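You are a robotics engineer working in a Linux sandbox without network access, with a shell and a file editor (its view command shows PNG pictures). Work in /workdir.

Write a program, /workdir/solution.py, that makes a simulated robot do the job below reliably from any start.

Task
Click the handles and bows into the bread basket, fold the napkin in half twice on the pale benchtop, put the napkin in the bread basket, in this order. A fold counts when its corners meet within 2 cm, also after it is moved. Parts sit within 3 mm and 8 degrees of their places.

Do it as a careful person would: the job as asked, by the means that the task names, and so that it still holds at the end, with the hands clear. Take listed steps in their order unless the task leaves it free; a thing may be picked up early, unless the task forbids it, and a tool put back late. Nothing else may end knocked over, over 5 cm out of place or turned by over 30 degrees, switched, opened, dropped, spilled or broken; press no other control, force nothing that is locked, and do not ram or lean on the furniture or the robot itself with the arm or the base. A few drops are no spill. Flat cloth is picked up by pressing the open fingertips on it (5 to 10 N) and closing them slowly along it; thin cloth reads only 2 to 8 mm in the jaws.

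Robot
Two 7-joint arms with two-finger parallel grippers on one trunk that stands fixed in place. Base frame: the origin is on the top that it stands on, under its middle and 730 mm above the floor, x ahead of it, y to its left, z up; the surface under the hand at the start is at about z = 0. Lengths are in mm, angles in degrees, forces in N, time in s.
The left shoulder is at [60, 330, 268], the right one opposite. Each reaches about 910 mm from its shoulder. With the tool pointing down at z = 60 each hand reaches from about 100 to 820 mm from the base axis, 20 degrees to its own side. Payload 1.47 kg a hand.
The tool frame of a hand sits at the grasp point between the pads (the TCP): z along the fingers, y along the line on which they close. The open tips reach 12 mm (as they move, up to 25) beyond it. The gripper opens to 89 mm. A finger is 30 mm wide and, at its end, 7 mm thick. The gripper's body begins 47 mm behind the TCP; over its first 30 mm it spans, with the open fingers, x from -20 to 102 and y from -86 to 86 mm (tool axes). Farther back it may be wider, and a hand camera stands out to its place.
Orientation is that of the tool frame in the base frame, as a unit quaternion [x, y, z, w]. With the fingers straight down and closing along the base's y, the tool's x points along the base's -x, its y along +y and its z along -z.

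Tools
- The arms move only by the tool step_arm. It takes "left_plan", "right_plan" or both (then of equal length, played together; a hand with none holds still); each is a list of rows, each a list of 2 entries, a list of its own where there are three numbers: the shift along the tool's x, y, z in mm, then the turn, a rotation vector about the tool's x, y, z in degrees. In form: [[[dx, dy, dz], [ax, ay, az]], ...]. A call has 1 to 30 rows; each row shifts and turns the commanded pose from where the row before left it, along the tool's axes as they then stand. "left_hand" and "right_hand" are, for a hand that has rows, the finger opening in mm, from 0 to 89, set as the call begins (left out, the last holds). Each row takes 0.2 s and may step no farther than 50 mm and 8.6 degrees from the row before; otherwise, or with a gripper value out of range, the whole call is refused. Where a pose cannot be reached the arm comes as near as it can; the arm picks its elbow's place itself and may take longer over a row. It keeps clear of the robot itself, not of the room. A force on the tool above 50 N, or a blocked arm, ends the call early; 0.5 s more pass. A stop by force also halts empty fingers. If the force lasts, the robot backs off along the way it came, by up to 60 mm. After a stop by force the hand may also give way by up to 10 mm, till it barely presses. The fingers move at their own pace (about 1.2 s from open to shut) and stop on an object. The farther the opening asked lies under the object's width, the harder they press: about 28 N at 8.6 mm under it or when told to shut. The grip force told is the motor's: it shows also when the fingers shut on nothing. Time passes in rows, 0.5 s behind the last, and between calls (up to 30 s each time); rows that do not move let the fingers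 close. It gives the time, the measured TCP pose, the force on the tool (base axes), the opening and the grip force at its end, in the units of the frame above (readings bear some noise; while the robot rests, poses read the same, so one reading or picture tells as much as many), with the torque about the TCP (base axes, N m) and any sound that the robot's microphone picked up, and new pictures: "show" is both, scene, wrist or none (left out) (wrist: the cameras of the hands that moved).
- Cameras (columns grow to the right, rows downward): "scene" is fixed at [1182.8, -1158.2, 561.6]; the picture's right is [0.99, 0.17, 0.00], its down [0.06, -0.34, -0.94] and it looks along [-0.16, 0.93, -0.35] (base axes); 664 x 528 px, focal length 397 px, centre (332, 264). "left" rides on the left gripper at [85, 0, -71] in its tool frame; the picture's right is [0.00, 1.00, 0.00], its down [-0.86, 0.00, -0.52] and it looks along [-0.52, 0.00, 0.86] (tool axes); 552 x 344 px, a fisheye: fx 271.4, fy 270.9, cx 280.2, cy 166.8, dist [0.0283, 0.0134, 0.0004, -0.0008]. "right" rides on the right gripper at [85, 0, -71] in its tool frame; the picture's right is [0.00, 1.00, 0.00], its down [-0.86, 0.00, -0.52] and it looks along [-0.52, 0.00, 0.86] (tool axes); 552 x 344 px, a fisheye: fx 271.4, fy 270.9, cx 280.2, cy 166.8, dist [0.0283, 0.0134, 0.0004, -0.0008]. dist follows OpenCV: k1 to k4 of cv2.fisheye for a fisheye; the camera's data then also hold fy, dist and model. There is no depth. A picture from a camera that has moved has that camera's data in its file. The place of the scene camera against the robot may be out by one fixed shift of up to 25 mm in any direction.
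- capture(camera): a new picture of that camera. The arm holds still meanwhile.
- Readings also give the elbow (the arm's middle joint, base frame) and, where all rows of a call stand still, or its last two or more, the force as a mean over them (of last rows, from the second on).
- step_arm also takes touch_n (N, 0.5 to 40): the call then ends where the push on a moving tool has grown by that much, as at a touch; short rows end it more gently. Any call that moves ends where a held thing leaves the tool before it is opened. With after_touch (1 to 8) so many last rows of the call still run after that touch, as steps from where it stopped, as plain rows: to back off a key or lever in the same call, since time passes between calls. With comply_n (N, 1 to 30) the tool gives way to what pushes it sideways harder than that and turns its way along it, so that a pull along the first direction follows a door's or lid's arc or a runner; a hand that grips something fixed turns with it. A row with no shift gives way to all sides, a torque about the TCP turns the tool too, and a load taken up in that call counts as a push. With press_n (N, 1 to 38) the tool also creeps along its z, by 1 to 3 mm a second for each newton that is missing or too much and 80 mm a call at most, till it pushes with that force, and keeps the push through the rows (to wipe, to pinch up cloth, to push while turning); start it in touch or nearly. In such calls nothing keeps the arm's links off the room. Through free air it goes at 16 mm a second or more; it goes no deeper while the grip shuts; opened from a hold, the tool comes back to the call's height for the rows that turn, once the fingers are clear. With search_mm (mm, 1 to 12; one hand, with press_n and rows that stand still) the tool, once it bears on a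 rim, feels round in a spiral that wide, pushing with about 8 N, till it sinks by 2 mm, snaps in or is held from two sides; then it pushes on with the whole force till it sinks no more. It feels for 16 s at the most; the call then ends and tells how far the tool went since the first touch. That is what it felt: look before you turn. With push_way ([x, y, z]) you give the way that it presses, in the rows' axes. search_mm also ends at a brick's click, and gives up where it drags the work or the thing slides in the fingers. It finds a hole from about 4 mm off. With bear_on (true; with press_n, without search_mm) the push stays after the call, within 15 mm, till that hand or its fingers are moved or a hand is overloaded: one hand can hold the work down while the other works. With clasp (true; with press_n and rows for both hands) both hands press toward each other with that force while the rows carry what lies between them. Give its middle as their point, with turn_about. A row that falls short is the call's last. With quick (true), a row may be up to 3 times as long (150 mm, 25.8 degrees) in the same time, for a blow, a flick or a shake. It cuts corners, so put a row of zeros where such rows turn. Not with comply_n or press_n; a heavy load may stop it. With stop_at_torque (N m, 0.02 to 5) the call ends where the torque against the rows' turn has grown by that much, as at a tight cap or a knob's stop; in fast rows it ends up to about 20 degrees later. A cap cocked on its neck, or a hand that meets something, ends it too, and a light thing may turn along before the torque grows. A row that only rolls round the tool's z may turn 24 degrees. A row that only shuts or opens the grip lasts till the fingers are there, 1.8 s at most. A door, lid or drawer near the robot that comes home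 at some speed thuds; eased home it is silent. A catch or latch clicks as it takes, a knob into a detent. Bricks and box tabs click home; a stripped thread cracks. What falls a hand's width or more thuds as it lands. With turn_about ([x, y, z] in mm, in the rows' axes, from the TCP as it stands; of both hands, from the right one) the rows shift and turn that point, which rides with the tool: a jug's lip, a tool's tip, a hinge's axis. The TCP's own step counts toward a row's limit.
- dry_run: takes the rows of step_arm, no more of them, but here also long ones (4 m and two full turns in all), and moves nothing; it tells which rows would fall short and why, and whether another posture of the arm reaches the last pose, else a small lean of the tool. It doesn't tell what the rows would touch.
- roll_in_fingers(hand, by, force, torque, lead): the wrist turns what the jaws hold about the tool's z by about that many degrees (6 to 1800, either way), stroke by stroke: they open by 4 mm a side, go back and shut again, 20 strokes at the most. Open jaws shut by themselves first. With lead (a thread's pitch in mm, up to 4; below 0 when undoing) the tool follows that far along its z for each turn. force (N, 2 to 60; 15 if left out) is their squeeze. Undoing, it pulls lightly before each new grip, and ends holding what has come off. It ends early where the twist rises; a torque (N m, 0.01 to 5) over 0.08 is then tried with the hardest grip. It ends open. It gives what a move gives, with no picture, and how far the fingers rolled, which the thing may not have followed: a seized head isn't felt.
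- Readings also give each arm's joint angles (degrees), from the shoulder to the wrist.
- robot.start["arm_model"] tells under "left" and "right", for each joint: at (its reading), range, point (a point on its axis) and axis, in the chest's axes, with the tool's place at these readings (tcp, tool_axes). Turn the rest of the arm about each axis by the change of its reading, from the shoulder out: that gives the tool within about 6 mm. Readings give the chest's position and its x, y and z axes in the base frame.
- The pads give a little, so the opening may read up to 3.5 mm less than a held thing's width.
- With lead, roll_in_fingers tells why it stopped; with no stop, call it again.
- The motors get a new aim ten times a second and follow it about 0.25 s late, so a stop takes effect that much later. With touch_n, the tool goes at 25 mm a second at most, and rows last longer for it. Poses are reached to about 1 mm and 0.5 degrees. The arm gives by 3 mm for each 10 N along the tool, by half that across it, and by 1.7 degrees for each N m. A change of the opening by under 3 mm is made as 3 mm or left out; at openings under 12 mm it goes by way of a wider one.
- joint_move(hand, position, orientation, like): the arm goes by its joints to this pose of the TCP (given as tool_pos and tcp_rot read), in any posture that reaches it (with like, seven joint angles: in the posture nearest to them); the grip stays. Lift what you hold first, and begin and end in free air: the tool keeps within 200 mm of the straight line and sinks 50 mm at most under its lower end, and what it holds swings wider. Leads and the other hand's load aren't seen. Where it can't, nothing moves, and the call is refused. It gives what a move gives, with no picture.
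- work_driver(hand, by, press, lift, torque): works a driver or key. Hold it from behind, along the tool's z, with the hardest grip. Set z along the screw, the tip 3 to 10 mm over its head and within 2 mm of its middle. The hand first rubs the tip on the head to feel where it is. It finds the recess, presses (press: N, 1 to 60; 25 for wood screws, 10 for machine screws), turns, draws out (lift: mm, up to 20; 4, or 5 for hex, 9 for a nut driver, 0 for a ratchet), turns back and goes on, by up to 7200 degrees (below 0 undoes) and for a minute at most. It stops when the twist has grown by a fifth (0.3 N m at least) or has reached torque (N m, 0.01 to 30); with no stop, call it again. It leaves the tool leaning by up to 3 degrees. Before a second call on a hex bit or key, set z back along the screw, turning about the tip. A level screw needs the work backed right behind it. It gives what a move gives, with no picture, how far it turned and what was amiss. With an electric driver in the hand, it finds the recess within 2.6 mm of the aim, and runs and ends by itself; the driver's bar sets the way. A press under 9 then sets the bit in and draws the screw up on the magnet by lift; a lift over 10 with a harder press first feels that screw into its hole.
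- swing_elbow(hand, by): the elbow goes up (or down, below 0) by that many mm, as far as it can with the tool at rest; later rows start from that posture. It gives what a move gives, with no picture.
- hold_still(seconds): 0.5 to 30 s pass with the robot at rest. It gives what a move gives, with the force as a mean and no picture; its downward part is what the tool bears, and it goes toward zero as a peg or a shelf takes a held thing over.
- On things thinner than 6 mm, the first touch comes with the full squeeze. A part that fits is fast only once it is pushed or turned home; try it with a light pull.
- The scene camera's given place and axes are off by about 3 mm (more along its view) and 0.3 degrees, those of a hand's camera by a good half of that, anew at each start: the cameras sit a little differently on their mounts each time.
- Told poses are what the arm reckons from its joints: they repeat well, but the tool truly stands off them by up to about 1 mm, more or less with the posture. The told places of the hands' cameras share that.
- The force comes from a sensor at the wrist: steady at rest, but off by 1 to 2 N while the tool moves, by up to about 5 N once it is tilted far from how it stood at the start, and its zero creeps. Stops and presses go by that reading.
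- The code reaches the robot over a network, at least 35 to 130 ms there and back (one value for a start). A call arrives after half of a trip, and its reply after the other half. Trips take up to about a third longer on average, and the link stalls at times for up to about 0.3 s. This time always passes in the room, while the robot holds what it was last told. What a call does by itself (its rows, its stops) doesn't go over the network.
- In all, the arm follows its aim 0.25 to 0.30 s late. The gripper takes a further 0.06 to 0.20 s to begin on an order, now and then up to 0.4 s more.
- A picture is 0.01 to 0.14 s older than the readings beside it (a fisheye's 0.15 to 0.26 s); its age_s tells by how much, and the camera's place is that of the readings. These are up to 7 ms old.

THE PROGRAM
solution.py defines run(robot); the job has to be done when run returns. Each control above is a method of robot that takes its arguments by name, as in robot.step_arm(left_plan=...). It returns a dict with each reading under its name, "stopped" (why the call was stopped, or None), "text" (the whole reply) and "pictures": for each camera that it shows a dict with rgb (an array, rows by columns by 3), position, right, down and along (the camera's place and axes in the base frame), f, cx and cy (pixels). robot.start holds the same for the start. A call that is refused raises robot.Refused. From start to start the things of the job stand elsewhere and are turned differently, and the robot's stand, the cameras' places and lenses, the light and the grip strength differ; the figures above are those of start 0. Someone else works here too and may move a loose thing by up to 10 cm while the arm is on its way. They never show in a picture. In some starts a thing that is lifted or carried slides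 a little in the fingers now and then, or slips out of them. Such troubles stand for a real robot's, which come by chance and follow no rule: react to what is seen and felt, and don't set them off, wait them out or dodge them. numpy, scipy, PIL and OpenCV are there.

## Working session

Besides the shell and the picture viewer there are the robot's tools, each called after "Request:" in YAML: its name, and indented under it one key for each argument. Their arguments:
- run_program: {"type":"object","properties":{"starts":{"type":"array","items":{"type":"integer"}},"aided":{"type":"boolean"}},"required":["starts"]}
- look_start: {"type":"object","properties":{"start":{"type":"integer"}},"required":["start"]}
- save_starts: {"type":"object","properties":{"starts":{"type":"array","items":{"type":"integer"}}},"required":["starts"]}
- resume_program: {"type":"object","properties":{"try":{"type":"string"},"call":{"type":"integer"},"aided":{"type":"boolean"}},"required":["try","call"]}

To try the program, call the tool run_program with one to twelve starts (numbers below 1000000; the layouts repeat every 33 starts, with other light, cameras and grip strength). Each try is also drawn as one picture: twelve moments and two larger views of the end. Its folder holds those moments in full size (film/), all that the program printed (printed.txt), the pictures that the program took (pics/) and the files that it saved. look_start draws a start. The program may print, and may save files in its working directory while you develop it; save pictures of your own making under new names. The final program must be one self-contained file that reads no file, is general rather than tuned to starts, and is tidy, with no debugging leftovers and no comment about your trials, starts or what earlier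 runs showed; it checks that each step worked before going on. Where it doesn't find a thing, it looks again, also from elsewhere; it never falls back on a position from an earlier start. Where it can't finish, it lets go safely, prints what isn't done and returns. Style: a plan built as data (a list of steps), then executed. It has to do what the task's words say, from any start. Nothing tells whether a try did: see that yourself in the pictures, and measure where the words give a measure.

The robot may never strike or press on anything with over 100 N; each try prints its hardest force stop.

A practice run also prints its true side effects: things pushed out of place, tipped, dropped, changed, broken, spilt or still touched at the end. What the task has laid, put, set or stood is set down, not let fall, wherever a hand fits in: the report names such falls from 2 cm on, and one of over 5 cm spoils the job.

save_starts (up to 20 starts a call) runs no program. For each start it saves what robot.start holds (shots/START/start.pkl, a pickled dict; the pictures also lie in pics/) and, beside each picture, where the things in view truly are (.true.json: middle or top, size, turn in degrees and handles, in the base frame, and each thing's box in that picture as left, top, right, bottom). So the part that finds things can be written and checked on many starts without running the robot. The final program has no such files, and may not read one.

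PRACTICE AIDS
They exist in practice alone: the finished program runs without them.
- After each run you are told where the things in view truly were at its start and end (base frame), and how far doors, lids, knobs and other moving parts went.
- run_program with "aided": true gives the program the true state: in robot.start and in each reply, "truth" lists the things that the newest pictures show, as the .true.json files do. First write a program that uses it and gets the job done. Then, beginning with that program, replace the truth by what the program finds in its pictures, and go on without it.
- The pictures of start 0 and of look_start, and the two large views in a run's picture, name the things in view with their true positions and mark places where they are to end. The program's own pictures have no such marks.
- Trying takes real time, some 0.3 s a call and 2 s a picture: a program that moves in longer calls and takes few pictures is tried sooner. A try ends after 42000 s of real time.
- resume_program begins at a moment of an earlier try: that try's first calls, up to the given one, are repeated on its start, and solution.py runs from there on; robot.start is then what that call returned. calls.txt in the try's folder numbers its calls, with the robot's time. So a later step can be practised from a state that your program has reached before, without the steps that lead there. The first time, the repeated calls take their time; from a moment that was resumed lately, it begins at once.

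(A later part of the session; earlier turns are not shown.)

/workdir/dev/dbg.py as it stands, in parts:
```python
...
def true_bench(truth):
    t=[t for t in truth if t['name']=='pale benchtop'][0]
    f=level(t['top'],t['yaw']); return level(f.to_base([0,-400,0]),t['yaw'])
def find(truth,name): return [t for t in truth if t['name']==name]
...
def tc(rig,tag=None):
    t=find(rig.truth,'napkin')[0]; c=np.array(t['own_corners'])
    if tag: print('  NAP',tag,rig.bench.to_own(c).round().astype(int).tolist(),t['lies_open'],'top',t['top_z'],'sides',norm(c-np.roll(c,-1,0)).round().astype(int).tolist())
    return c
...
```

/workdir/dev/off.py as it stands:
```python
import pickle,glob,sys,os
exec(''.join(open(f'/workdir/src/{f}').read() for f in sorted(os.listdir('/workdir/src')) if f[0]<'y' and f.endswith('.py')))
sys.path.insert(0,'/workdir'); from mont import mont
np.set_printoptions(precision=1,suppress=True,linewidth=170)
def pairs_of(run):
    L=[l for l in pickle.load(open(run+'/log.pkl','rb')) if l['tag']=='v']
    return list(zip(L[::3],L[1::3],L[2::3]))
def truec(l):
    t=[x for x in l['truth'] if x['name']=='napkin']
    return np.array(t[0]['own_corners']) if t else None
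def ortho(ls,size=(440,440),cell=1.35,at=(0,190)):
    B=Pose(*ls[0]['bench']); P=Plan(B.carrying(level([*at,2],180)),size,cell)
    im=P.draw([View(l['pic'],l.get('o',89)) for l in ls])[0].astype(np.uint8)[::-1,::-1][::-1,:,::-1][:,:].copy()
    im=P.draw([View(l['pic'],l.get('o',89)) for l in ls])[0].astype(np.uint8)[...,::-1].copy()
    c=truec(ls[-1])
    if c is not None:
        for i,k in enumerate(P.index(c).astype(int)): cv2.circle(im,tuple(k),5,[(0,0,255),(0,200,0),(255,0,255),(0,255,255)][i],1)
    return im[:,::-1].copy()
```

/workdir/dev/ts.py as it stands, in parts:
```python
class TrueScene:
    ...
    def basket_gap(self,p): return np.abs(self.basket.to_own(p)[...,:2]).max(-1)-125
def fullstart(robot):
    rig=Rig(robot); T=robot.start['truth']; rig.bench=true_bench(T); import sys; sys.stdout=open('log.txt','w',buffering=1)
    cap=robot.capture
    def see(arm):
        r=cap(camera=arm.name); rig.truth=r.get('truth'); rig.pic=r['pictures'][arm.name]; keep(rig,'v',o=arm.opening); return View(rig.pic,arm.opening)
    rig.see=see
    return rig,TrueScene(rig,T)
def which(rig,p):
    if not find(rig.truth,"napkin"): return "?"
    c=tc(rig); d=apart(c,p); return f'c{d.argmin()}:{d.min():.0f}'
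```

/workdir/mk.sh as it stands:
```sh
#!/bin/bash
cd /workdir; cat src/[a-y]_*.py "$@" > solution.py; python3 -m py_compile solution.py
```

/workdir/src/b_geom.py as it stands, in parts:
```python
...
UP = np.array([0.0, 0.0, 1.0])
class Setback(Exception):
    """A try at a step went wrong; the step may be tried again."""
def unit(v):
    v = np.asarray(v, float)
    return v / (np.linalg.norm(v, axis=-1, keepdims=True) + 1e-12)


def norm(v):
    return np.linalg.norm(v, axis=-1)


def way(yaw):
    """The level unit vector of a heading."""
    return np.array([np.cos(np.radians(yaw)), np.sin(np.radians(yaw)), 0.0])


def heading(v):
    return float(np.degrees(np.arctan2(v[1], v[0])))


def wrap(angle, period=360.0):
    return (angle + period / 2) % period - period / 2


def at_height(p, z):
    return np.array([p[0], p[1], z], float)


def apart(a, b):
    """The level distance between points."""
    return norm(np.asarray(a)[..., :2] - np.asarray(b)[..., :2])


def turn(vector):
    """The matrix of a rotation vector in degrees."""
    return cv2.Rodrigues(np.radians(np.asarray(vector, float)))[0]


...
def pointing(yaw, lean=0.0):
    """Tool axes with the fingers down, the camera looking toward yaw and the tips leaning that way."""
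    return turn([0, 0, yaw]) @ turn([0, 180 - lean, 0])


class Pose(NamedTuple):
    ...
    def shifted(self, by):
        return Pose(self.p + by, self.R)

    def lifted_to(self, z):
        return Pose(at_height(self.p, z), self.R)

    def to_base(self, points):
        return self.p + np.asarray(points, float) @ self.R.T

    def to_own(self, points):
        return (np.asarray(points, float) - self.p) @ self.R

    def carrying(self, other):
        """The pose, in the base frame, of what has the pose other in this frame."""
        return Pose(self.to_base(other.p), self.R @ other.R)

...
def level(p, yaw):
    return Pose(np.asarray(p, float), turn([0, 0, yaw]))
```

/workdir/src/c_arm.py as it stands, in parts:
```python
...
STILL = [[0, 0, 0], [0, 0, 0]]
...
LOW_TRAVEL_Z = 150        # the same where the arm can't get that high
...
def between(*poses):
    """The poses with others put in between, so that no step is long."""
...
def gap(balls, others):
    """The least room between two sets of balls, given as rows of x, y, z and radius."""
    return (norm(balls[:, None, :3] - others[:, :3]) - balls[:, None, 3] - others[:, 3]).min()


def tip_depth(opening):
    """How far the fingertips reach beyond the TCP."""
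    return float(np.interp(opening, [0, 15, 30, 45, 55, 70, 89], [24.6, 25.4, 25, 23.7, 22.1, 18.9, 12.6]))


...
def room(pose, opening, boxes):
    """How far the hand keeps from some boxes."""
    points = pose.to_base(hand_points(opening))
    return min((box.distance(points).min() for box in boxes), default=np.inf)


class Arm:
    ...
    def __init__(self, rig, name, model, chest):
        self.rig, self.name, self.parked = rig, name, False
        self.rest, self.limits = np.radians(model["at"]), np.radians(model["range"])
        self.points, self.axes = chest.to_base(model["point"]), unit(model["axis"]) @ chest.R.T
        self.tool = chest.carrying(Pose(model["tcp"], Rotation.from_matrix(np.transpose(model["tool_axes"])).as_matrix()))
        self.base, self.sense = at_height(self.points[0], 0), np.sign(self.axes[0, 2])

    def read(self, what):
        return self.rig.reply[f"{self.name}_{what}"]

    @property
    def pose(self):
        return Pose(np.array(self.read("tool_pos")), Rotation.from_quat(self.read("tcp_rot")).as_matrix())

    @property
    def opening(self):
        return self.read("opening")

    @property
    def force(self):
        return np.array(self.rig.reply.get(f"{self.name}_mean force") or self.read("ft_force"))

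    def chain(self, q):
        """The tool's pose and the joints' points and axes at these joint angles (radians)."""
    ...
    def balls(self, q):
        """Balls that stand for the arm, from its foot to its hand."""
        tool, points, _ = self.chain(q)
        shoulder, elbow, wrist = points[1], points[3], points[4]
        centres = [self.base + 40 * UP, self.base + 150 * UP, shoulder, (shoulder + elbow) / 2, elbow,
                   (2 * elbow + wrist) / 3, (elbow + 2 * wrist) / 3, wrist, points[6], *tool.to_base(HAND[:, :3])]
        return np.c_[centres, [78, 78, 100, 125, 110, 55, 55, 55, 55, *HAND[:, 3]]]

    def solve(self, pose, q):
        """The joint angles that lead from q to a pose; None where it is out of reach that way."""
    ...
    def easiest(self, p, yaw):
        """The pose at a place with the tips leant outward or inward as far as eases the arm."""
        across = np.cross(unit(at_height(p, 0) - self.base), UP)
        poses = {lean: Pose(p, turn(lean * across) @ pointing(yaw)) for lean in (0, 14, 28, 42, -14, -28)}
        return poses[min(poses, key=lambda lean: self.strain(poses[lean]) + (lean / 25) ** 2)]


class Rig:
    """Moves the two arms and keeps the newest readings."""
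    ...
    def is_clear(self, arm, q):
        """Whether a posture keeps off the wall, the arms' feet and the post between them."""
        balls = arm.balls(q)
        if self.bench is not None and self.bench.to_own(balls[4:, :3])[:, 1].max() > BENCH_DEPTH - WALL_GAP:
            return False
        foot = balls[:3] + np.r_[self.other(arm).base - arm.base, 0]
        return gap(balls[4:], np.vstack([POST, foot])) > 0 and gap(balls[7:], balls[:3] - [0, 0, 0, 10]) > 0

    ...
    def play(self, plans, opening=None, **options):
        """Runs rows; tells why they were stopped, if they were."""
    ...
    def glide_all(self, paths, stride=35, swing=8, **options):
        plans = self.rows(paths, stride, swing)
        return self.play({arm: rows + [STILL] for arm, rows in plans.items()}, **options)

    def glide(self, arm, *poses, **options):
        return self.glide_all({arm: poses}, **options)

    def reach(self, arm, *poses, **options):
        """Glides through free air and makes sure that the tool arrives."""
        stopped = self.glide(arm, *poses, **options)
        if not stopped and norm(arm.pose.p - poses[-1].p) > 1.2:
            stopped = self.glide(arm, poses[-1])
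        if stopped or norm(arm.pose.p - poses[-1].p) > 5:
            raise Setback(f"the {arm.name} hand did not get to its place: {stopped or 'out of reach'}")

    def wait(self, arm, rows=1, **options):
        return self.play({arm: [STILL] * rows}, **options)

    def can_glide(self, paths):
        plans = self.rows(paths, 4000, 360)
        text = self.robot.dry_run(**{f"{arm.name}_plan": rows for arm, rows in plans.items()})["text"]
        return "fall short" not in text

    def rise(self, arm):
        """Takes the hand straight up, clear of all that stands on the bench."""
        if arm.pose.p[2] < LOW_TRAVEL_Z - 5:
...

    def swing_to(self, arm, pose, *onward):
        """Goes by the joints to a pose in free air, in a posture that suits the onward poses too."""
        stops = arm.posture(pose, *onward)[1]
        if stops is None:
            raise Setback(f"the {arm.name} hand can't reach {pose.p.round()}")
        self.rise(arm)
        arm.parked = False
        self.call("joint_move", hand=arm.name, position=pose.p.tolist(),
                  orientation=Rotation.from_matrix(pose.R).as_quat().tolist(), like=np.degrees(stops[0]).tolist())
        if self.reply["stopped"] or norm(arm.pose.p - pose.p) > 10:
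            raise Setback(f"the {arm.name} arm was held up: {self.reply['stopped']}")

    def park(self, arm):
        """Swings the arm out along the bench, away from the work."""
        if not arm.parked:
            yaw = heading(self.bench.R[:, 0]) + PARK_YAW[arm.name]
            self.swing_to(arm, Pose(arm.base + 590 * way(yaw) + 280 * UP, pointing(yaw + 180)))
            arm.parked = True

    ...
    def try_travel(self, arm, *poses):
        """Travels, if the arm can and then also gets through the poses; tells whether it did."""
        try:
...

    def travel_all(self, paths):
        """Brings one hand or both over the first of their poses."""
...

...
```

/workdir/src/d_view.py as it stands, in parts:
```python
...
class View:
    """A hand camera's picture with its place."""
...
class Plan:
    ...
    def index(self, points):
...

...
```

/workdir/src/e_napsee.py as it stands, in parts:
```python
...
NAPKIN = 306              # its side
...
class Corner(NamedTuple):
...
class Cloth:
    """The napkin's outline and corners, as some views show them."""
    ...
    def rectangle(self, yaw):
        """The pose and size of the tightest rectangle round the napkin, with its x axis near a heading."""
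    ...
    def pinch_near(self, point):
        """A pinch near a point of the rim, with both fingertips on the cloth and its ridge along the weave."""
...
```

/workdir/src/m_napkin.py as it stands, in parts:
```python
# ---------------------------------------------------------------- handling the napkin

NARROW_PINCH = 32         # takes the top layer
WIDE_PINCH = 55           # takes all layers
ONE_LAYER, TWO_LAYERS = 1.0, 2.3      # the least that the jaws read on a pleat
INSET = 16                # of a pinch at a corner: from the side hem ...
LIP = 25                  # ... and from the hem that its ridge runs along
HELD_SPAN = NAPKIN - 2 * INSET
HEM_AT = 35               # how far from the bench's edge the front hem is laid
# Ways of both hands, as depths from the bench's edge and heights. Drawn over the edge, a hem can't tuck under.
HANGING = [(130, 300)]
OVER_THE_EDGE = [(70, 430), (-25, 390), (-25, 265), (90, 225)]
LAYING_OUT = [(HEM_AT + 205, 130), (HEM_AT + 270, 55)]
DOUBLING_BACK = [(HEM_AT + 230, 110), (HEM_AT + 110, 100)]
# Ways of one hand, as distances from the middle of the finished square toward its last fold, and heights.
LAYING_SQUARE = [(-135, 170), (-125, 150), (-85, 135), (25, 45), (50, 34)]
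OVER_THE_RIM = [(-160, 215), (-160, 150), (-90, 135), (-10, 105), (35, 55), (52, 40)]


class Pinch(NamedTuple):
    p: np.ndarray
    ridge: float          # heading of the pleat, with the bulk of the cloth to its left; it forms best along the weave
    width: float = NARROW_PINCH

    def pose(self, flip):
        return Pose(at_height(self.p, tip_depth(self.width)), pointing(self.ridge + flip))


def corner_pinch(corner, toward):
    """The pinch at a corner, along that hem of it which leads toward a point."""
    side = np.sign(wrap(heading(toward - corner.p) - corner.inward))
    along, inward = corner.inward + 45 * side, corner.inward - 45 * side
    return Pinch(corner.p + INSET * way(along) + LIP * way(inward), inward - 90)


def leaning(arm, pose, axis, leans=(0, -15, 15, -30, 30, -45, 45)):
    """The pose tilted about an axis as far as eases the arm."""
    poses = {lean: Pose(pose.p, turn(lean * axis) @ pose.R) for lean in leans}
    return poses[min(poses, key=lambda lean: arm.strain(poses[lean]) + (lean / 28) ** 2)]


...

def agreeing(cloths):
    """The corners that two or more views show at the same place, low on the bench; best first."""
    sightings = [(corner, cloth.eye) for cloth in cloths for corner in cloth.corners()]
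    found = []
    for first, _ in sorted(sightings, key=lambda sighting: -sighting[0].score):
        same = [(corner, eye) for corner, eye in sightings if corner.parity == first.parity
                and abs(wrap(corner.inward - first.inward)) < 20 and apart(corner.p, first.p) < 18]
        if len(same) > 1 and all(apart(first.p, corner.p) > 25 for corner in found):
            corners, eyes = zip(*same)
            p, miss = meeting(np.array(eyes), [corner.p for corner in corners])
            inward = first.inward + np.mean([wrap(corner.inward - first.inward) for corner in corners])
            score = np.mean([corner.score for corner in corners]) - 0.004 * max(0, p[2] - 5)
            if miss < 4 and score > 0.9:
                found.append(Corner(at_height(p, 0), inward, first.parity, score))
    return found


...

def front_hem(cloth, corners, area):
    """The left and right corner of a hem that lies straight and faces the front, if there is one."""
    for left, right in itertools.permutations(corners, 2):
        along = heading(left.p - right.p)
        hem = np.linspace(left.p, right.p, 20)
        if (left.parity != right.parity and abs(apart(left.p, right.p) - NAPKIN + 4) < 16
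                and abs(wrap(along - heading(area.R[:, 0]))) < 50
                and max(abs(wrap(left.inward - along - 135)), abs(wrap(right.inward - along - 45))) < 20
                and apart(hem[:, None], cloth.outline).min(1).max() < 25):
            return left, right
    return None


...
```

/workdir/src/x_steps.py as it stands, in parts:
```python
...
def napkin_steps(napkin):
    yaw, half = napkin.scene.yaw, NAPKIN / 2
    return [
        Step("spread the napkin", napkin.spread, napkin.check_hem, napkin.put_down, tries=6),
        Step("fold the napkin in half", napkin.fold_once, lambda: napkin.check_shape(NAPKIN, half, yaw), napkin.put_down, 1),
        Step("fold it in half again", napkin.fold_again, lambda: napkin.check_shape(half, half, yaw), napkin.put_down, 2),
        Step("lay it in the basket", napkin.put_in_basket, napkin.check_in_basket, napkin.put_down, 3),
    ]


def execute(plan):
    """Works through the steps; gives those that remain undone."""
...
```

View /tmp/m.png

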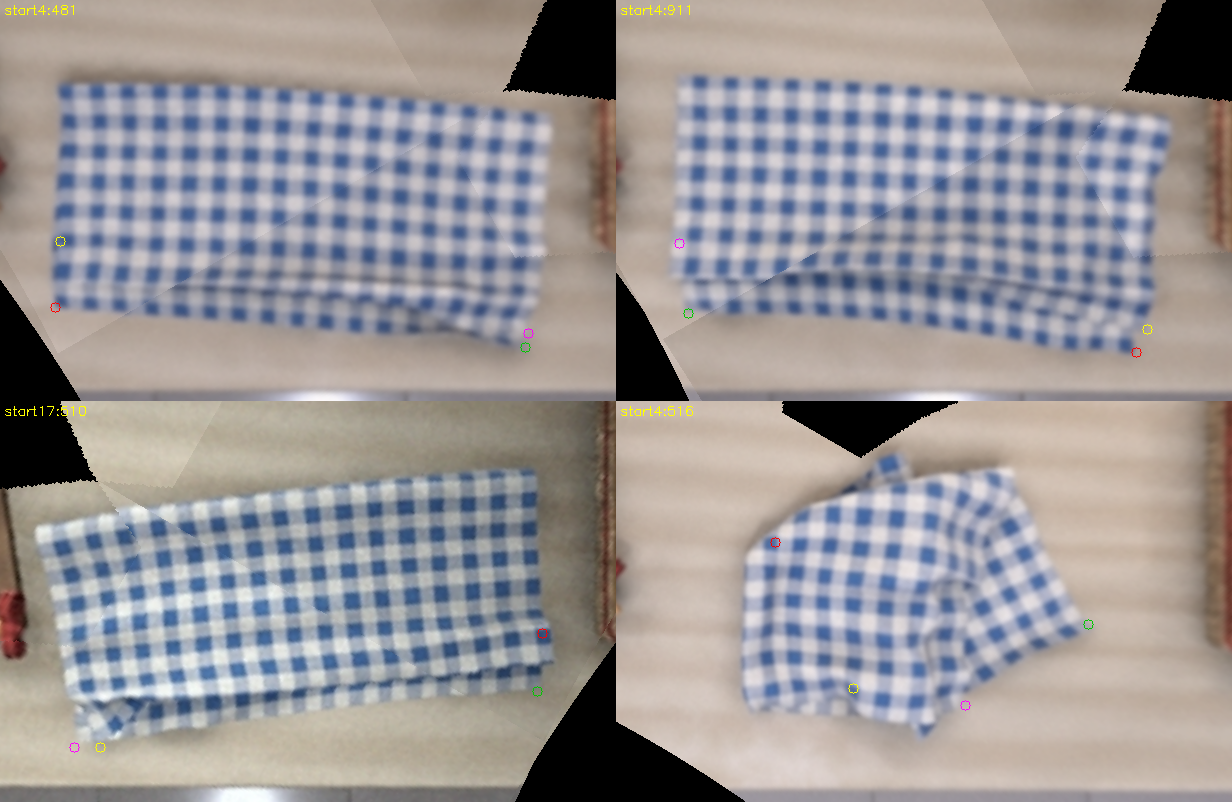

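```bash
cd /workdir
cp src/m_napkin.py dev/old_napkin.py
python3 - <<'EOF'
p='/workdir/src/c_arm.py'; s=open(p).read()
s=s.replace('''        self.rig, self.name, self.parked = rig, name, False
''','''        self.rig, self.name = rig, name
        self.parked = self.stays = False      # stays: it holds something where it is while the other arm works
''')
s=s.replace('''    @property
    def force(self):''','''    @property
    def joints(self):
        return np.radians(self.read("joint angles"))

    @property
    def force(self):''')
s=s.replace('''        foot = balls[:3] + np.r_[self.other(arm).base - arm.base, 0]
''','''        other = self.other(arm)
        if other.stays and gap(balls[2:], other.balls(other.joints)[2:]) < 10:
            return False
        foot = balls[:3] + np.r_[other.base - arm.base, 0]
''')
s=s.replace('''        self.rise(arm)
        arm.parked = False
''','''        self.rise(arm)
        other = self.other(arm)
        if min(gap(arm.balls(q)[2:], other.balls(other.joints)[2:]) for q in np.linspace(arm.joints, stops[0], 12)[1:]) < -10:
            raise Setback(f"the {other.name} arm is in the way")
        arm.parked = False
''')
s=s.replace("        if not arm.parked:\n            yaw","        if not arm.parked and not arm.stays:\n            yaw")
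open(p,'w').write(s)

p='/workdir/src/m_napkin.py'; s=open(p).read()
tail=s[s.index('def agreeing'):s.index('def front_hem')]
new='''# ---------------------------------------------------------------- handling the napkin

NARROW_PINCH = 32         # takes the top layer
WIDE_PINCH = 58           # takes all layers
PLEAT = 1.0, 7.5          # what the jaws read on a proper pleat, at least and at most
INSET = 16                # of a pinch at a corner: from one hem ...
LIP = 25                  # ... and from the hem that its ridge runs along
# Ways of the hands, as depths from the bench's edge and heights. Drawn over the edge, a hem can't tuck under.
TRAILING = [(110, 400), (-25, 380), (-25, 280), (80, 235), (240, 130), (335, 36)]
LAYING_OUT = [(130, 300), (70, 380), (-25, 350), (-25, 265), (90, 225), (240, 130), (305, 60)]
FOLDING = [(20, 175), (30, 150), (70, 135), (180, 45), (205, 34)]
OVER_THE_RIM = [(-160, 215), (-160, 150), (-90, 135), (-10, 105), (35, 55), (52, 40)]     # from the basket's middle


class Pinch(NamedTuple):
    p: np.ndarray
    ridge: float          # heading of the pleat, with the bulk of the cloth to its left; it forms best along the weave
    width: float = NARROW_PINCH

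    def poses(self):
        return [Pose(at_height(self.p, tip_depth(self.width)), pointing(self.ridge + flip)) for flip in (0, 180)]


def corner_pinch(corner, side):
    """The pinch at a corner with its ridge along the left (1) or the right (-1) hem."""
    along, inward = corner.inward + 45 * side, corner.inward - 45 * side
    return Pinch(corner.p + INSET * way(along) + LIP * way(inward), inward - 90)


def leaning(arm, pose, axis, leans=(0, -15, 15, -30, 30, -45, 45)):
    """The pose tilted about an axis as far as eases the arm."""
    poses = {lean: Pose(pose.p, turn(lean * axis) @ pose.R) for lean in leans}
    return poses[min(poses, key=lambda lean: arm.strain(poses[lean]) + (lean / 28) ** 2)]


class NapkinWork:
    """Spreads the napkin, folds it twice and lays it in the basket."""

    def __init__(self, scene):
        self.scene, self.rig = scene, scene.rig
        self.left, self.right = self.rig.arms
        self.cloth = self.first_fold = self.nose = None

    # ---- looking

    def look(self, distance=430, shifts=(-110, 0, 110)):
        """Finds the napkin as it lies now; gives the views."""
        for farther in (0, 40, 90):
            target = at_height(self.scene.napkin_at, 0)
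            views = self.rig.look(target, distance + farther, shifts)
            self.cloth = Cloth(views, level(target, self.scene.yaw))
            self.scene.napkin_at = self.cloth.middle
            if self.cloth.whole:
                break
        return views

    # ---- pinching

    def pinch(self, arm, pose, width):
        """Presses the open fingertips on the cloth and shuts them."""
        rig = self.rig
        for wider in (0, 8, 16):
            rig.reach(arm, pose.shifted(40 * UP), opening=width + wider)
            rig.glide(arm, pose.shifted(-8 * UP), stride=5, touch_n=4)
            rig.wait(arm, 3, press_n=8)
            rig.wait(arm, 2, opening=0, press_n=8)
            rig.glide(arm, arm.pose.shifted(8 * UP))
            if PLEAT[0] < arm.opening < PLEAT[1]:
                return
            self.let_go([arm], width, rise=20)
        raise Setback("the fingers did not get hold of the napkin")

    def carry(self, paths, stride=22, **options):
        stopped = self.rig.glide_all(paths, stride=stride, **options)
        if min(arm.opening for arm in paths) < PLEAT[0]:
            raise Setback("the napkin has left the fingers")
        if stopped and "touch_n" not in options:
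            raise Setback(f"the napkin could not be carried: {stopped}")

    def let_go(self, arms, opening=34, rise=70):
        for _ in range(3):
            self.rig.play({arm: [STILL] * 2 for arm in arms}, opening=opening)
            if min(arm.opening for arm in arms) > opening - 6:
                break
            self.rig.glide_all({arm: [arm.pose.shifted(8 * UP)] for arm in arms})
        self.rig.glide_all({arm: [arm.pose.shifted(rise * UP)] for arm in arms}, stride=20)

    def put_down(self):
        """After a setback: lowers whatever hangs from the fingers onto the bench and lets go."""
        area = self.scene.area
        self.left.stays = self.right.stays = False
        holding = [arm for arm in self.rig.arms if PLEAT[0] / 2 < arm.opening < 15]
        if holding and max(arm.pose.p[2] for arm in holding) > 75:
            if len(holding) == 1:
                self.rig.park(self.rig.other(holding[0]))
            middle = np.mean([arm.pose.p for arm in holding], 0)
            shift = at_height(area.to_base([0, 230, 0]) - middle, 0)
            self.rig.glide_all({arm: [arm.pose.lifted_to(max(middle[2], 240)), arm.pose.shifted(shift / 2).lifted_to(220),
                                      arm.pose.shifted(shift).lifted_to(60)] for arm in holding}, stride=22)
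            self.scene.napkin_at = area.to_base([0, 160, 0])
        if holding:
            self.let_go(holding)

    def fits(self, poses, opening, margin=5):
        return all(room(pose, opening, self.scene.boxes) > margin for pose in poses)

    # ---- with one hand

    def take_single(self, pinches, route):
        """Takes the napkin at the handiest of some pinches, given with their costs; route yields ways on, with theirs."""
        options = []
        for (cost, pinch), arm in itertools.product(pinches, self.rig.arms):
            if len(options) and min(option[0] for option in options) < cost + 2:
                break
            for pose in pinch.poses():
                if self.fits([pose], pinch.width) and np.isfinite(arm.strain(pose)):
                    for more, onward in route(arm, pinch, pose):
                        if self.fits(between(pose, *onward), 30):
                            strain = arm.strain(pose.lifted_to(LOW_TRAVEL_Z), pose, *onward)
                            options.append((strain + cost + more, arm, pinch, pose, onward))
        for strain, arm, pinch, pose, onward in sorted(options, key=lambda option: option[0])[:8]:
            if np.isfinite(strain) and self.rig.try_travel(arm, pose, *onward):
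                self.pinch(arm, pose, pinch.width)
                return arm, onward
        raise Setback("no hand can take the napkin where it lies")

    def trail(self, corners):
        """Hangs the napkin from a corner and draws it over the front edge: the hem square to the pleat trails straight."""
        area, cloth = self.scene.area, self.cloth
        hems, pinches = {}, []
        for corner, side in itertools.product(corners[:3], (1, -1)):
            pinches.append((150 * max(0, 0.98 - corner.score), corner_pinch(corner, side)))
            hems[pinches[-1][1].ridge] = side
        rim = cloth.outline[area.to_own(cloth.outline)[:, 1] > 10][::15]
        tips = rim[np.argsort(-apart(rim, cloth.middle))]
        pinches += [(25 + 2 * rank, cloth.pinch_near(p)) for rank, p in enumerate(tips[::max(1, len(tips) // 10)])]

        def route(arm, pinch, pose):
            side = 1 if arm is self.left else -1
            for cost, (first, last) in enumerate([(-70, 100), (-70, 50), (40, 110), (0, 0), (0, -70)]):
                places = [area.to_base([side * np.interp(depth, (0, 335), (first, last)), depth, z]) for depth, z in TRAILING]
                R = turn([0, 0, wrap(heading(places[2] - places[-1]) - pinch.ridge - 90)]) @ pose.R
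                hanging = [arm.easiest(p, heading(-R[:, 0])) for p in places[:-1]]
                yield cost + 2 * (hems.get(pinch.ridge) == side), [pose.lifted_to(150), *hanging, Pose(places[-1], R)]

        arm, onward = self.take_single(pinches, route)
        self.carry({arm: onward}, stride=26)
        self.scene.napkin_at = (onward[3].p + onward[-1].p) / 2
        return arm

    def trailing_corner(self, holder):
        """The pinches at the far end of a hem that runs straight from the holding hand."""
        held = holder.pose.p
        target = at_height(held + 240 * unit(at_height(self.scene.napkin_at - held, 0)), 0)
        views = self.rig.look(target, 340, (-80, 0, 80), arms=[self.rig.other(holder)])
        for corner in agreeing([Cloth([view], level(target, self.scene.yaw), (440, 440)) for view in views]):
            off = wrap(heading(held - corner.p) - corner.inward)
            if 225 < apart(corner.p, held) < 300 and abs(abs(off) - 45) < 22:
                return [corner_pinch(corner, side) for side in (np.sign(off), -np.sign(off))]
        return []

    # ---- with both hands

    def abreast(self, facings, span, stops):
        """Poses of both hands side by side over the work area; stops are depths and heights."""
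        area, paths = self.scene.area, {}
        for arm, side in ((self.left, 1), (self.right, -1)):
            poses = [area.carrying(Pose(np.array([side * span / 2, depth, z]), pointing(facings[arm]))) for depth, z in stops]
            paths[arm] = [leaning(arm, pose, area.R[:, 0]) if pose.p[2] > 50 else pose for pose in poses]
            while not self.fits(paths[arm][-1:], 40):
                paths[arm][-1] = paths[arm][-1].shifted(8 * UP)
        return paths

    def ways_abreast(self, grips, stops):
        """The ways for both hands from their pinches to the first of some stops, easiest first; grips holds poses by arm."""
        area, options = self.scene.area, []
        for poses in itertools.product(grips[self.left], grips[self.right]):
            twist = wrap(self.scene.yaw - heading(poses[0].p - poses[1].p))
            middle, span = (poses[0].p + poses[1].p) / 2, apart(poses[0].p, poses[1].p)
            halfway, height = turn([0, 0, twist / 2]), min(stops[0][1], 200)
            centre = at_height(middle + area.to_base([0, stops[0][0], 0]), 2 * height) / 2
            facings = {arm: 90 * round(wrap(heading(-pose.R[:, 0]) + twist - self.scene.yaw) / 90)
                       for arm, pose in zip(self.rig.arms, poses)}
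            if abs(twist) < 135 and self.fits(poses, NARROW_PINCH):
                onward = self.abreast(facings, span, stops)
                paths = {arm: [pose, pose.lifted_to(0.85 * height),
                               Pose(centre + halfway @ at_height(pose.p - middle, 0), halfway @ pose.R), onward[arm][0]]
                         for arm, pose in zip(self.rig.arms, poses)}
                options.append((self.rig.strain({arm: paths[arm] + onward[arm][1:] for arm in paths}), paths, facings))
        return [option[1:] for option in sorted(options, key=lambda option: option[0]) if option[0] < 25]

    def approach(self, paths):
        """Brings the free hands over their pinches; tells whether both hands can go on from there."""
        try:
            self.rig.travel_all({arm: path for arm, path in paths.items() if not arm.stays})
        except Setback:
            return False
        return self.rig.can_glide(paths)

    def lay_out(self, holder, pinches):
        """Takes a second corner, hangs the napkin taut and draws it onto the bench; tells whether the hands could."""
        other = self.rig.other(holder)
        for pinch in pinches:
            holder.stays = False
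            ways = self.ways_abreast({holder: [holder.pose], other: pinch.poses()}, LAYING_OUT)
            holder.stays = True
            for paths, facings in ways:
                if self.approach(paths):
                    self.pinch(other, paths[other][0], pinch.width)
                    holder.stays = False
                    self.carry({arm: path[1:] for arm, path in paths.items()}, stride=26)
                    self.carry(self.abreast(facings, 300, LAYING_OUT[:1]), stride=5, touch_n=4)
                    self.carry(self.abreast(facings, apart(holder.pose.p, other.pose.p) - 6, LAYING_OUT[1:]))
                    self.let_go(self.rig.arms, 45)
                    self.scene.napkin_at = self.scene.area.to_base([0, 180, 0])
                    return True
        return False

    # ---- steps

    def spread(self):
        """Opens the napkin out, round after round, till it lies flat where both hands reach its centre line."""
        for _ in range(4):
            views = self.look()
            corners = agreeing([Cloth([view], self.cloth.plan.frame) for view in views])
            for pinches in centre_lines(self.cloth, corners):
                grips = dict(zip(self.rig.arms, (pinch.poses() for pinch in pinches)))
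                self.first_fold = next((way for way in self.ways_abreast(grips, FOLDING) if self.approach(way[0])), None)
                if self.first_fold:
                    return
            holder = self.trail(corners)
            holder.stays = True
            if not self.lay_out(holder, self.trailing_corner(holder)):
                self.put_down()

    def check_spread(self):
        if not self.first_fold:
            raise Setback("the napkin would not open out")

    def fold_once(self):
        """Lifts the napkin by its centre line, so that its halves fall together, and lays it on its side."""
        (paths, facings), self.first_fold = self.first_fold, None
        for arm, path in paths.items():
            self.pinch(arm, path[0], NARROW_PINCH)
        self.carry({arm: path[1:] for arm, path in paths.items()}, stride=15)
        self.rig.wait(self.left, 4)
        self.carry(self.abreast(facings, apart(self.left.pose.p, self.right.pose.p), FOLDING[1:]), stride=15)
        self.let_go(self.rig.arms)
        self.scene.napkin_at = self.scene.area.to_base([0, FOLDING[-1][0] - 60, 0])

    def fold_again(self):
        """Does the same with one hand, across the first fold."""
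        strip, area = self.cloth.rectangle(self.scene.yaw)[0], self.scene.area

        def route(arm, pinch, pose):
            R = turn([0, 0, wrap(self.scene.yaw - heading(strip.R[:, 0]))]) @ pose.R
            for side in (-1, 1):
                yield side, [pose.lifted_to(170)] + [Pose(area.to_base([side * (x - 105), 140, z]), R) for x, z in FOLDING]

        arm, onward = self.take_single([(0, Pinch(strip.p, heading(strip.R[:, 1]), WIDE_PINCH))], route)
        self.lay_square(arm, onward)

    def put_in_basket(self):
        """Takes the folded napkin by its last fold and draws it into the basket over the front rim."""
        square, size = self.cloth.rectangle(self.nose)
        basket = self.scene.basket.carrying(level([0, 0, 0], 90))

        def route(arm, pinch, pose):
            R = turn([0, 0, wrap(heading(basket.R[:, 0]) - heading(square.R[:, 0]))]) @ pose.R
            yield 0, [pose.lifted_to(150)] + [Pose(basket.to_base([x, 0, z]) - 15 * R[:, 0], R) for x, z in OVER_THE_RIM]

        pinch = Pinch(square.to_base([size[0] / 2 - 24, 0, 0]), heading(square.R[:, 1]), WIDE_PINCH)
        self.lay_square(*self.take_single([(0, pinch)], route))

    def lay_square(self, arm, onward):
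        self.carry({arm: onward[:2]}, stride=15)
        self.rig.wait(arm, 4)
        self.carry({arm: onward[2:]}, stride=15)
        self.let_go([arm])
        self.nose = heading(onward[-1].p - onward[1].p)
        self.scene.napkin_at = onward[-1].p - 55 * way(self.nose)

    def check_shape(self, length, width, yaw):
        """Makes sure that the napkin lies as a full rectangle of this size."""
        self.look(330, (-60, 60))
        _, size = self.cloth.rectangle(yaw)
        if np.abs(size - 6 - [length, width]).max() > 15 or self.cloth.area < 0.9 * size.prod():
            raise Setback(f"the napkin measures {size.round()} and is not folded square")

    def check_in_basket(self):
        self.check_shape(NAPKIN / 2, NAPKIN / 2, heading(self.scene.basket.R[:, 0]))
        if self.scene.basket_gap(self.cloth.outline).max() > -10:
            raise Setback("the napkin is not well inside the basket")


'''+tail+'''def centre_lines(cloth, corners):
    """Pairs of pinches on the centre line, where the half of the napkin at some hem lies flat and whole."""
    for a, b in itertools.permutations(corners, 2):
        hem = level((a.p + b.p) / 2, heading(a.p - b.p))
        along = heading(hem.R[:, 0])
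        rim = hem.to_base([(side * NAPKIN / 2, depth, 0) for side in (1, -1) for depth in range(0, 200, 20)]
                          + [(x, 0, 0) for x in range(-120, 121, 40)])
        if (a.parity != b.parity and abs(apart(a.p, b.p) - NAPKIN + 2) < 14 and cloth.area > 0.8 * NAPKIN ** 2
                and max(abs(wrap(a.inward - along - 135)), abs(wrap(b.inward - along - 45))) < 20
                and apart(rim[:, None], cloth.outline).min(1).max() < 20):
            pinches = [Pinch(hem.to_base([side * (NAPKIN / 2 - 33), NAPKIN / 2, 0]), along) for side in (1, -1)]
            yield from (pinches, pinches[::-1])


'''
open(p,'w').write(new)
p='/workdir/src/x_steps.py'; s=open(p).read()
s=s.replace("napkin.check_hem","napkin.check_spread")
open(p,'w').write(s)
EOF
cat > dev/nlog.py <<'EOF'
def gaps(c):
    d=norm(c[:,None]-c); return d[np.triu_indices(4,1)].round().astype(int).tolist()
def wrapm(obj,name,after=None,before=None):
    f=getattr(obj,name)
    def g(*a,**k):
        if before: before(*a,**k)
        r=f(*a,**k)
        if after: after(r,*a,**k)
        return r
    setattr(obj,name,g)
def napkin_log(N):
    rig=N.rig; G=globals()
    def tru():
        try: c=tc(rig); return f"t{rig.reply['t']:.0f} "+str(rig.bench.to_own(c).round().astype(int).tolist()).replace(' ','')+' d'+str(gaps(c)).replace(' ','')
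        except IndexError: return 'not in truth'
    wrapm(N,'look',lambda r,*a: print('  NAP',tru(),'area %.2f'%(N.cloth.area/NAPKIN**2),'rect',N.cloth.rectangle(N.scene.yaw)[1].round()))
    ag=G['agreeing']
    def lag(cl):
        cs=ag(cl); print('   seen',[(which(rig,c.p),round(float(c.score),3)) for c in cs]); return cs
    G['agreeing']=lag
    wrapm(N,'pinch',lambda r,a,p,w: print('   pinch',a.name[0],which(rig,p.p),rig.bench.to_own(p.p)[:2].round(),a.opening))
    wrapm(N,'let_go',None,lambda arms,o=34,rise=70: rise==20 and print('   bad pinch',arms[0].opening))
    wrapm(N,'ways_abreast',lambda r,*k: r or print('   no way'))
    wrapm(N,'approach',lambda r,*k: r or print('   approach failed'))
    wrapm(N,'trailing_corner',lambda r,h: print('   tail',len(r),'hand',rig.bench.to_own(h.pose.p)[:2].round(),tru()))
EOF
cat > dev/g2.py <<'EOF'
@guarded
def run(robot):
    rig,scene=fullstart(robot); N=NapkinWork(scene); napkin_log(N)
    plan=[s._replace(tries=1) for s in napkin_steps(N)]
    print('LEFT',[s.goal for s in execute(plan)],rig.reply['t'])
EOF
./mk.sh dev/dbg.py dev/ts.py dev/nlog.py dev/g2.py
```

```text
(no output)
```

```bash
cd /workdir && cat > dev/mock.py <<'EOF'
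exec(open('/workdir/dev/off.py').read()); exec(open('/workdir/dev/dbg.py').read()); exec(open('/workdir/dev/ts.py').read())
import json,copy
class Mock:
    class Refused(Exception): pass
    def __init__(self,n):
        self.start=pickle.load(open(f'/workdir/shots/{n}/start.pkl','rb'))
        self.T=[];
        for f in sorted(glob.glob(f'/workdir/shots/{n}/**/*.true.json',recursive=True)):
            for t in json.load(open(f))['things']:
                if not any(t['name']==o['name'] and t.get('centre',t.get('top'))==o.get('centre',o.get('top')) for o in self.T): self.T.append(t)
        self.s={k:v for k,v in self.start.items() if k!='pictures'}; self.rig=None; self.grip=2.0; self.calls=0
    def setq(self,arm,q):
        P=arm.chain(q)[0]; self.s[arm.name+'_joint angles']=np.degrees(q).tolist()
    def setp(self,arm,P):
        self.s[arm.name+'_tool_pos']=P.p.tolist(); self.s[arm.name+'_tcp_rot']=Rotation.from_matrix(P.R).as_quat().tolist()
    def out(self): self.s['stopped']=None; self.s['text']=''; self.calls+=1; return dict(self.s)
    def step_arm(self,**a):
        for arm in self.rig.arms:
            P=arm.pose; q=arm.joints
            for sh,sp in a.get(arm.name+'_plan',[]):
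                P=Pose(P.to_base(sh),P.R@turn(sp)); q2=arm.solve(P,q)
                if q2 is None: print('   MOCK unreachable',arm.name,self.rig.bench.to_own(P.p).round())
                else: q=q2
            self.setp(arm,P); self.setq(arm,q)
            if arm.name+'_hand' in a: self.s[arm.name+'_opening']=max(a[arm.name+'_hand'],self.grip)
        self.s['t']+=0.5+0.2*max(len(a.get(n+'_plan',[])) for n in('left','right'))
        return self.out()
    def joint_move(self,hand,position,orientation,like):
        arm=[a for a in self.rig.arms if a.name==hand][0]
        self.setp(arm,Pose(np.array(position),Rotation.from_quat(orientation).as_matrix())); self.setq(arm,np.radians(like)); self.s['t']+=2.5; return self.out()
    def dry_run(self,**a): return {'text':''}
    def hold_still(self,**a): return self.out()
def mock(n):
    m=Mock(n); rig=Rig(m); m.rig=rig; rig.bench=true_bench(m.T); rig.see=lambda arm:None
    return m,rig,TrueScene(rig,m.T)
EOF
cat > /tmp/t.py <<'EOF'
exec(open('/workdir/dev/mock.py').read())
for n in map(int,sys.argv[1:]):
    t0=time.time(); m,rig,scene=mock(n); N=NapkinWork(scene); B=rig.bench
    views=[View(p,89) for k,p in m.start['pictures'].items() if k!='scene']
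    c=np.array(find(m.T,'napkin')[0]['own_corners']); mid=c.mean(0)
    class C: pass
    N.cloth=C(); N.cloth.outline=np.repeat(c,16,0); N.cloth.middle=mid; N.cloth.pinch_near=lambda p:Pinch(at_height(p,0),0.)
    corners=[Corner(at_height(c[2],0),heading(mid-c[2]),0,0.985),Corner(at_height(c[3],0),heading(mid-c[3]),1,0.98)]
    print('==',n,[B.to_own(a.base)[:2].round() for a in rig.arms])
    try:
        h=N.trail(corners); h.stays=True; held=h.pose.p; print(' holder',h.name,B.to_own(held).round(),round(time.time()-t0,1))
        ax=heading(scene.napkin_at-held); s=1 if h is N.left else -1
        tgt=at_height(held+240*way(ax),0); rig.look(tgt,340,(-80,0,80),arms=[rig.other(h)])
        for d in (20*s,-20*s):
            cp=at_height(held+262*way(ax+d),0); k=Corner(cp,ax+d+180-45*np.sign(d),0,1); off=wrap(heading(held-k.p)-k.inward)
            keep_=dict(m.s)
            print('  tail',B.to_own(cp).round(),N.lay_out(h,[corner_pinch(k,x) for x in(np.sign(off),-np.sign(off))]),round(time.time()-t0,1))
            m.s=dict(keep_); rig.reply=dict(keep_); h.stays=True; rig.other(h).parked=False
        h.stays=False; N.put_down()
        for rot in (0,15,-15):
            hem=B.carrying(level([0,40,0],rot)); P=[Pinch(hem.to_base([s*120,153,0]),scene.yaw+rot) for s in(1,-1)]
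            w=N.ways_abreast(dict(zip(rig.arms,(p.poses() for p in P))),FOLDING); N.first_fold=next((x for x in w if N.approach(x[0])),None)
            print('  fold1',rot,len(w),N.first_fold and list(N.first_fold[1].values()))
            if N.first_fold: N.fold_once()
        N.cloth.rectangle=lambda yaw:(B.carrying(level([0,145,0],0)),np.array([306,153])); N.fold_again(); print('  fold2',B.to_own(scene.napkin_at).round(),wrap(N.nose-scene.yaw))
        N.cloth.rectangle=lambda yaw:(level(at_height(scene.napkin_at,0),yaw),np.array([153,153])); N.put_in_basket(); print('  basket ok',round(time.time()-t0,1),rig.reply['t'])
    except Setback as e: print('  SETBACK',e)
EOF
python3 /tmp/t.py 2 4 14 17 18 20
```

```text
== 2 [array([561., 145.]), array([ 94., 611.])]
  SETBACK no hand can take the napkin where it lies
== 4 [array([450., 510.]), array([-210.,  510.])]
 holder left [100. 335.  36.] 2.5
  tail [76. 74.  0.] True 3.4
  tail [-86. 151.   0.] True 4.0
  fold1 0 2 [0, -180]
  fold1 15 2 [0, 180]
  fold1 -15 0 None
  fold2 [-45. 140.  34.] -180.0
  basket ok 4.8 168.20000000000005
== 14 [array([550., 410.]), array([-110.,  410.])]
 holder left [100. 335.  36.] 0.9
  tail [76. 74.  0.] True 1.9
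  tail [-86. 151.   0.] True 3.5
  fold1 0 2 [0, 0]
  fold1 15 2 [0, 180]
   MOCK unreachable right [-120.  180.   45.]
   MOCK unreachable right [-120.  192.   40.]
   MOCK unreachable right [-120.  205.   34.]
   MOCK unreachable right [-120.  205.   34.]
   MOCK unreachable right [-120.  205.   34.]
   MOCK unreachable right [-120.  205.   34.]
   MOCK unreachable right [-120.  205.   52.]
   MOCK unreachable right [-120.  205.   69.]
   MOCK unreachable right [-120.  205.   86.]
   MOCK unreachable right [-120.  205.  104.]
   MOCK unreachable right [-120.  205.  104.]
  fold1 -15 0 None
  fold2 [-45. 140.  34.] -180.0
  basket ok 4.6 165.70000000000005
== 17 [array([100., 460.]), array([-560.,  460.])]
 holder right [-100.  335.   36.] 2.0
  tail [-76.  74.   0.] True 3.0
  tail [ 86. 151.   0.] True 3.8
  fold1 0 2 [0, -180]
  fold1 15 2 [0, 180]
  fold1 -15 0 None
  fold2 [-45. 140.  34.] -180.0
  basket ok 4.9 165.30000000000004
== 18 [array([500., 460.]), array([-160.,  460.])]
 holder left [100. 335.  36.] 2.4
  tail [76. 74.  0.] True 3.4
  tail [-86. 151.   0.] True 4.1
  fold1 0 2 [0, -180]
  fold1 15 2 [0, 180]
  fold1 -15 0 None
  fold2 [-45. 140.  34.] -180.0
  basket ok 5.0 168.40000000000006
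== 20 [array([400., 460.]), array([-260.,  460.])]
 holder left [100. 335.  36.] 5.3
  tail [76. 74.  0.] True 6.2
  tail [-86. 151.   0.] True 6.9
  fold1 0 2 [0, -180]
  fold1 15 2 [0, 180]
  fold1 -15 0 None
  fold2 [-45. 140.  34.] -180.0
  basket ok 7.7 167.60000000000005
```

```bash
cd /workdir && python3 - <<'EOF'
p='/workdir/src/m_napkin.py'; s=open(p).read()
s=s.replace('''                               Pose(centre + halfway @ at_height(pose.p - middle, 0), halfway @ pose.R), onward[arm][0]]
                         for arm, pose in zip(self.rig.arms, poses)}
                options.append((self.rig.strain({arm: paths[arm] + onward[arm][1:] for arm in paths}), paths, facings))
''','''                               Pose(centre + halfway @ at_height(pose.p - middle, 0), halfway @ pose.R), *onward[arm]]
                         for arm, pose in zip(self.rig.arms, poses)}
                options.append((self.rig.strain(paths), paths, facings))
''')
s=s.replace("from their pinches to the first of some stops","from their pinches through some stops")
s=s.replace("self.carry({arm: path[1:] for arm, path in paths.items()}, stride=26)","self.carry({arm: path[1:4] for arm, path in paths.items()}, stride=26)")
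s=s.replace('''        (paths, facings), self.first_fold = self.first_fold, None
''','''        (paths, _), self.first_fold = self.first_fold, None
''')
s=s.replace('''        self.carry({arm: path[1:] for arm, path in paths.items()}, stride=15)
        self.rig.wait(self.left, 4)
        self.carry(self.abreast(facings, apart(self.left.pose.p, self.right.pose.p), FOLDING[1:]), stride=15)
''','''        self.carry({arm: path[1:4] for arm, path in paths.items()}, stride=15)
        self.rig.wait(self.left, 4)
        self.carry({arm: path[4:] for arm, path in paths.items()}, stride=15)
''')
s=s.replace('''            pinches = [Pinch(hem.to_base([side * (NAPKIN / 2 - 33), NAPKIN / 2, 0]), along) for side in (1, -1)]
            yield from (pinches, pinches[::-1])
''','''            for insets in (33, 33), (58, 33), (33, 58):
                pinches = [Pinch(hem.to_base([side * (NAPKIN / 2 - inset), NAPKIN / 2, 0]), along)
                           for side, inset in zip((1, -1), insets)]
                yield from (pinches, pinches[::-1])
''')
open(p,'w').write(s)
EOF
cat > /tmp/t2.py <<'EOF'
exec(open('/workdir/dev/mock.py').read())
m,rig,scene=mock(2); N=NapkinWork(scene); B=rig.bench; area=B
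for arm,side in ((N.right,-1),(N.left,1)):
  for first,last in [(-70, 100), (-70, 50), (40, 110), (0, 0), (0, -70)]:
    places = [area.to_base([side * np.interp(depth, (0, 335), (first, last)), depth, z]) for depth, z in TRAILING]
    row=[]
    for dy in range(0,360,45):
        R=pointing(scene.yaw+dy); hanging = [arm.easiest(p, heading(-R[:, 0])) for p in places[:-1]]
        row.append(round(float(arm.strain(*hanging,Pose(places[-1],R))),1))
    print(arm.name,first,last,round(wrap(heading(places[2] - places[-1])-90-scene.yaw)),row)
c=B.to_own(np.array(find(m.T,'napkin')[0]['own_corners']))
for i in (2,3):
  for arm in rig.arms: print(i,arm.name,[round(float(arm.strain(Pose(B.to_base([*c[i,:2],25]),pointing(scene.yaw+dy)))),1) for dy in range(0,360,45)])
EOF
python3 /tmp/t2.py
```

```text
right -70 100 -155 [1.9, 1.8, 1.8, 2.0, 2.6, 4.3, 3.8, 2.1]
right -70 50 -162 [2.5, 2.5, 2.5, 2.6, 3.1, 4.6, 5.0, 2.9]
right 40 110 -169 [1.7, 1.7, 1.7, 1.8, 2.5, inf, 3.0, 2.0]
right 0 0 -180 [3.1, 3.0, 3.0, 3.1, 3.5, 4.7, 5.2, 3.6]
right 0 -70 169 [3.6, 3.5, 3.5, 3.5, 3.7, 4.6, inf, 4.3]
left -70 100 155 [0.4, 0.4, 0.5, 1.9, inf, 1.9, 0.7, 0.4]
left -70 50 162 [0.4, 0.4, 0.5, 1.8, inf, 1.9, 0.7, 0.4]
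left 40 110 169 [0.1, 0.1, 0.6, 2.0, inf, 1.8, 0.5, 0.1]
left 0 0 -180 [0.0, 0.1, 0.4, 1.7, inf, 1.6, 0.4, 0.1]
left 0 -70 -169 [0.1, 0.1, 0.4, 1.7, inf, 1.6, 0.4, 0.1]
2 left [0.0, 0.1, 0.7, 2.4, 1.4, inf, inf, 0.0]
2 right [7.0, 7.8, 8.1, 7.1, 6.8, inf, inf, 6.8]
3 left [inf, inf, inf, inf, inf, inf, inf, inf]
3 right [2.5, 2.5, 2.5, 2.7, 3.5, inf, 3.6, 2.7]
```

```bash
cd /workdir && cat > /tmp/t2.py <<'EOF'
exec(open('/workdir/dev/mock.py').read())
m,rig,scene=mock(2); N=NapkinWork(scene); B=rig.bench; area=B
c=np.array(find(m.T,'napkin')[0]['own_corners']); mid=c.mean(0)
class C: pass
N.cloth=C(); N.cloth.outline=np.repeat(c,16,0); N.cloth.middle=mid; N.cloth.pinch_near=lambda p:Pinch(at_height(p,0),0.)
corners=[Corner(at_height(c[2],0),heading(mid-c[2]),0,0.985),Corner(at_height(c[3],0),heading(mid-c[3]),1,0.98)]
tt=rig.travel
def t(arm,*p,**k):
    try: tt(arm,*p,**k)
    except Setback as e: print(arm.name,e); raise
rig.travel=t
print([ (a.name,B.to_own(a.pose.p).round()) for a in rig.arms], gap(*[a.balls(a.joints)[2:] for a in rig.arms]))
N.trail(corners)
EOF
python3 /tmp/t2.py 2>&1 | tail -14
```

```text
left the right arm is in the way
left the right arm is in the way
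left the right arm is in the way
left the right arm is in the way
left the right arm is in the way
left the right arm is in the way
left the right arm is in the way
Traceback (most recent call last):
  File "/tmp/t2.py", line 13, in <module>
    N.trail(corners)
    ~~~~~~~^^^^^^^^^
  File "<string>", line 759, in trail
  File "<string>", line 738, in take_single
Setback: no hand can take the napkin where it lies
```

```bash
cd /workdir && cat >> src/b_geom.py <<'EOF'
def cheapest(options):
    """Options, given with their costs, in the order of these; without those of endless cost."""
    return sorted((option for option in options if np.isfinite(option[0])), key=lambda option: option[0])


def best_first(rough, refine):
    """Yields what refine makes of rough options, cheapest first, refining no more than is needed for that."""
    rough, ready = cheapest(rough), []
    while rough or ready:
        if rough and (not ready or rough[0][0] + 2 < ready[0][0]):
            cost, option = rough.pop(0)
            ready = cheapest(ready + [(cost + more, refined) for more, refined in refine(option)])
        else:
            yield ready.pop(0)[1]


EOF
python3 - <<'EOF'
p='/workdir/src/b_geom.py'; s=open(p).read()
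s=s.replace("turn([0, 0, yaw]))\n\ndef cheapest","turn([0, 0, yaw]))\n\n\ndef cheapest")
open(p,'w').write(s)
p='/workdir/src/m_napkin.py'; s=open(p).read()
a=s.index("        options = []\n        for (cost, pinch), arm"); b=s.index('        raise Setback("no hand can take the napkin')
s=s[:a]+'''        def ways(pinch):
            for arm, pose in itertools.product(self.rig.arms, pinch.poses()):
                if self.fits([pose], pinch.width) and np.isfinite(arm.strain(pose)):
                    yield from cheapest((cost + arm.strain(pose.lifted_to(LOW_TRAVEL_Z), pose, *onward), (arm, pinch, pose, onward))
                                        for cost, onward in route(arm, pinch, pose) if self.fits(between(pose, *onward), 30))[:1]

        for arm, pinch, pose, onward in best_first(pinches, ways):
            if self.rig.try_travel(arm, pose, *onward):
                self.pinch(arm, pose, pinch.width)
                return arm, onward
'''+s[b:]
open(p,'w').write(s)
EOF
python3 /tmp/t.py 2 13 14 2>&1 | tail -30; ./mk.sh dev/dbg.py dev/ts.py dev/nlog.py dev/g2.py
```

```text
== 2 [array([561., 145.]), array([ 94., 611.])]
 holder left [100. 335.  36.] 7.0
  tail [76. 74.  0.] True 7.7
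  tail [-86. 151.   0.] True 8.4
  fold1 0 2 [0, 0]
  fold1 15 0 None
  fold1 -15 0 None
  fold2 [-45. 140.  34.] -180.0
  basket ok 9.0 128.70000000000002
== 13 [array([561., 145.]), array([ 94., 611.])]
 holder left [100. 335.  36.] 6.2
  tail [76. 74.  0.] True 7.0
  tail [-86. 151.   0.] True 7.7
  fold1 0 2 [0, 0]
  fold1 15 2 [0, 0]
  fold1 -15 0 None
  fold2 [-45. 140.  34.] -180.0
  basket ok 8.7 165.90000000000006
== 14 [array([550., 410.]), array([-110.,  410.])]
 holder left [100. 335.  36.] 1.1
  tail [76. 74.  0.] True 2.3
  tail [-86. 151.   0.] True 4.1
  fold1 0 2 [0, 0]
  fold1 15 2 [0, 180]
  fold1 -15 0 None
  fold2 [-45. 140.  34.] -180.0
  basket ok 5.4 165.70000000000005
```

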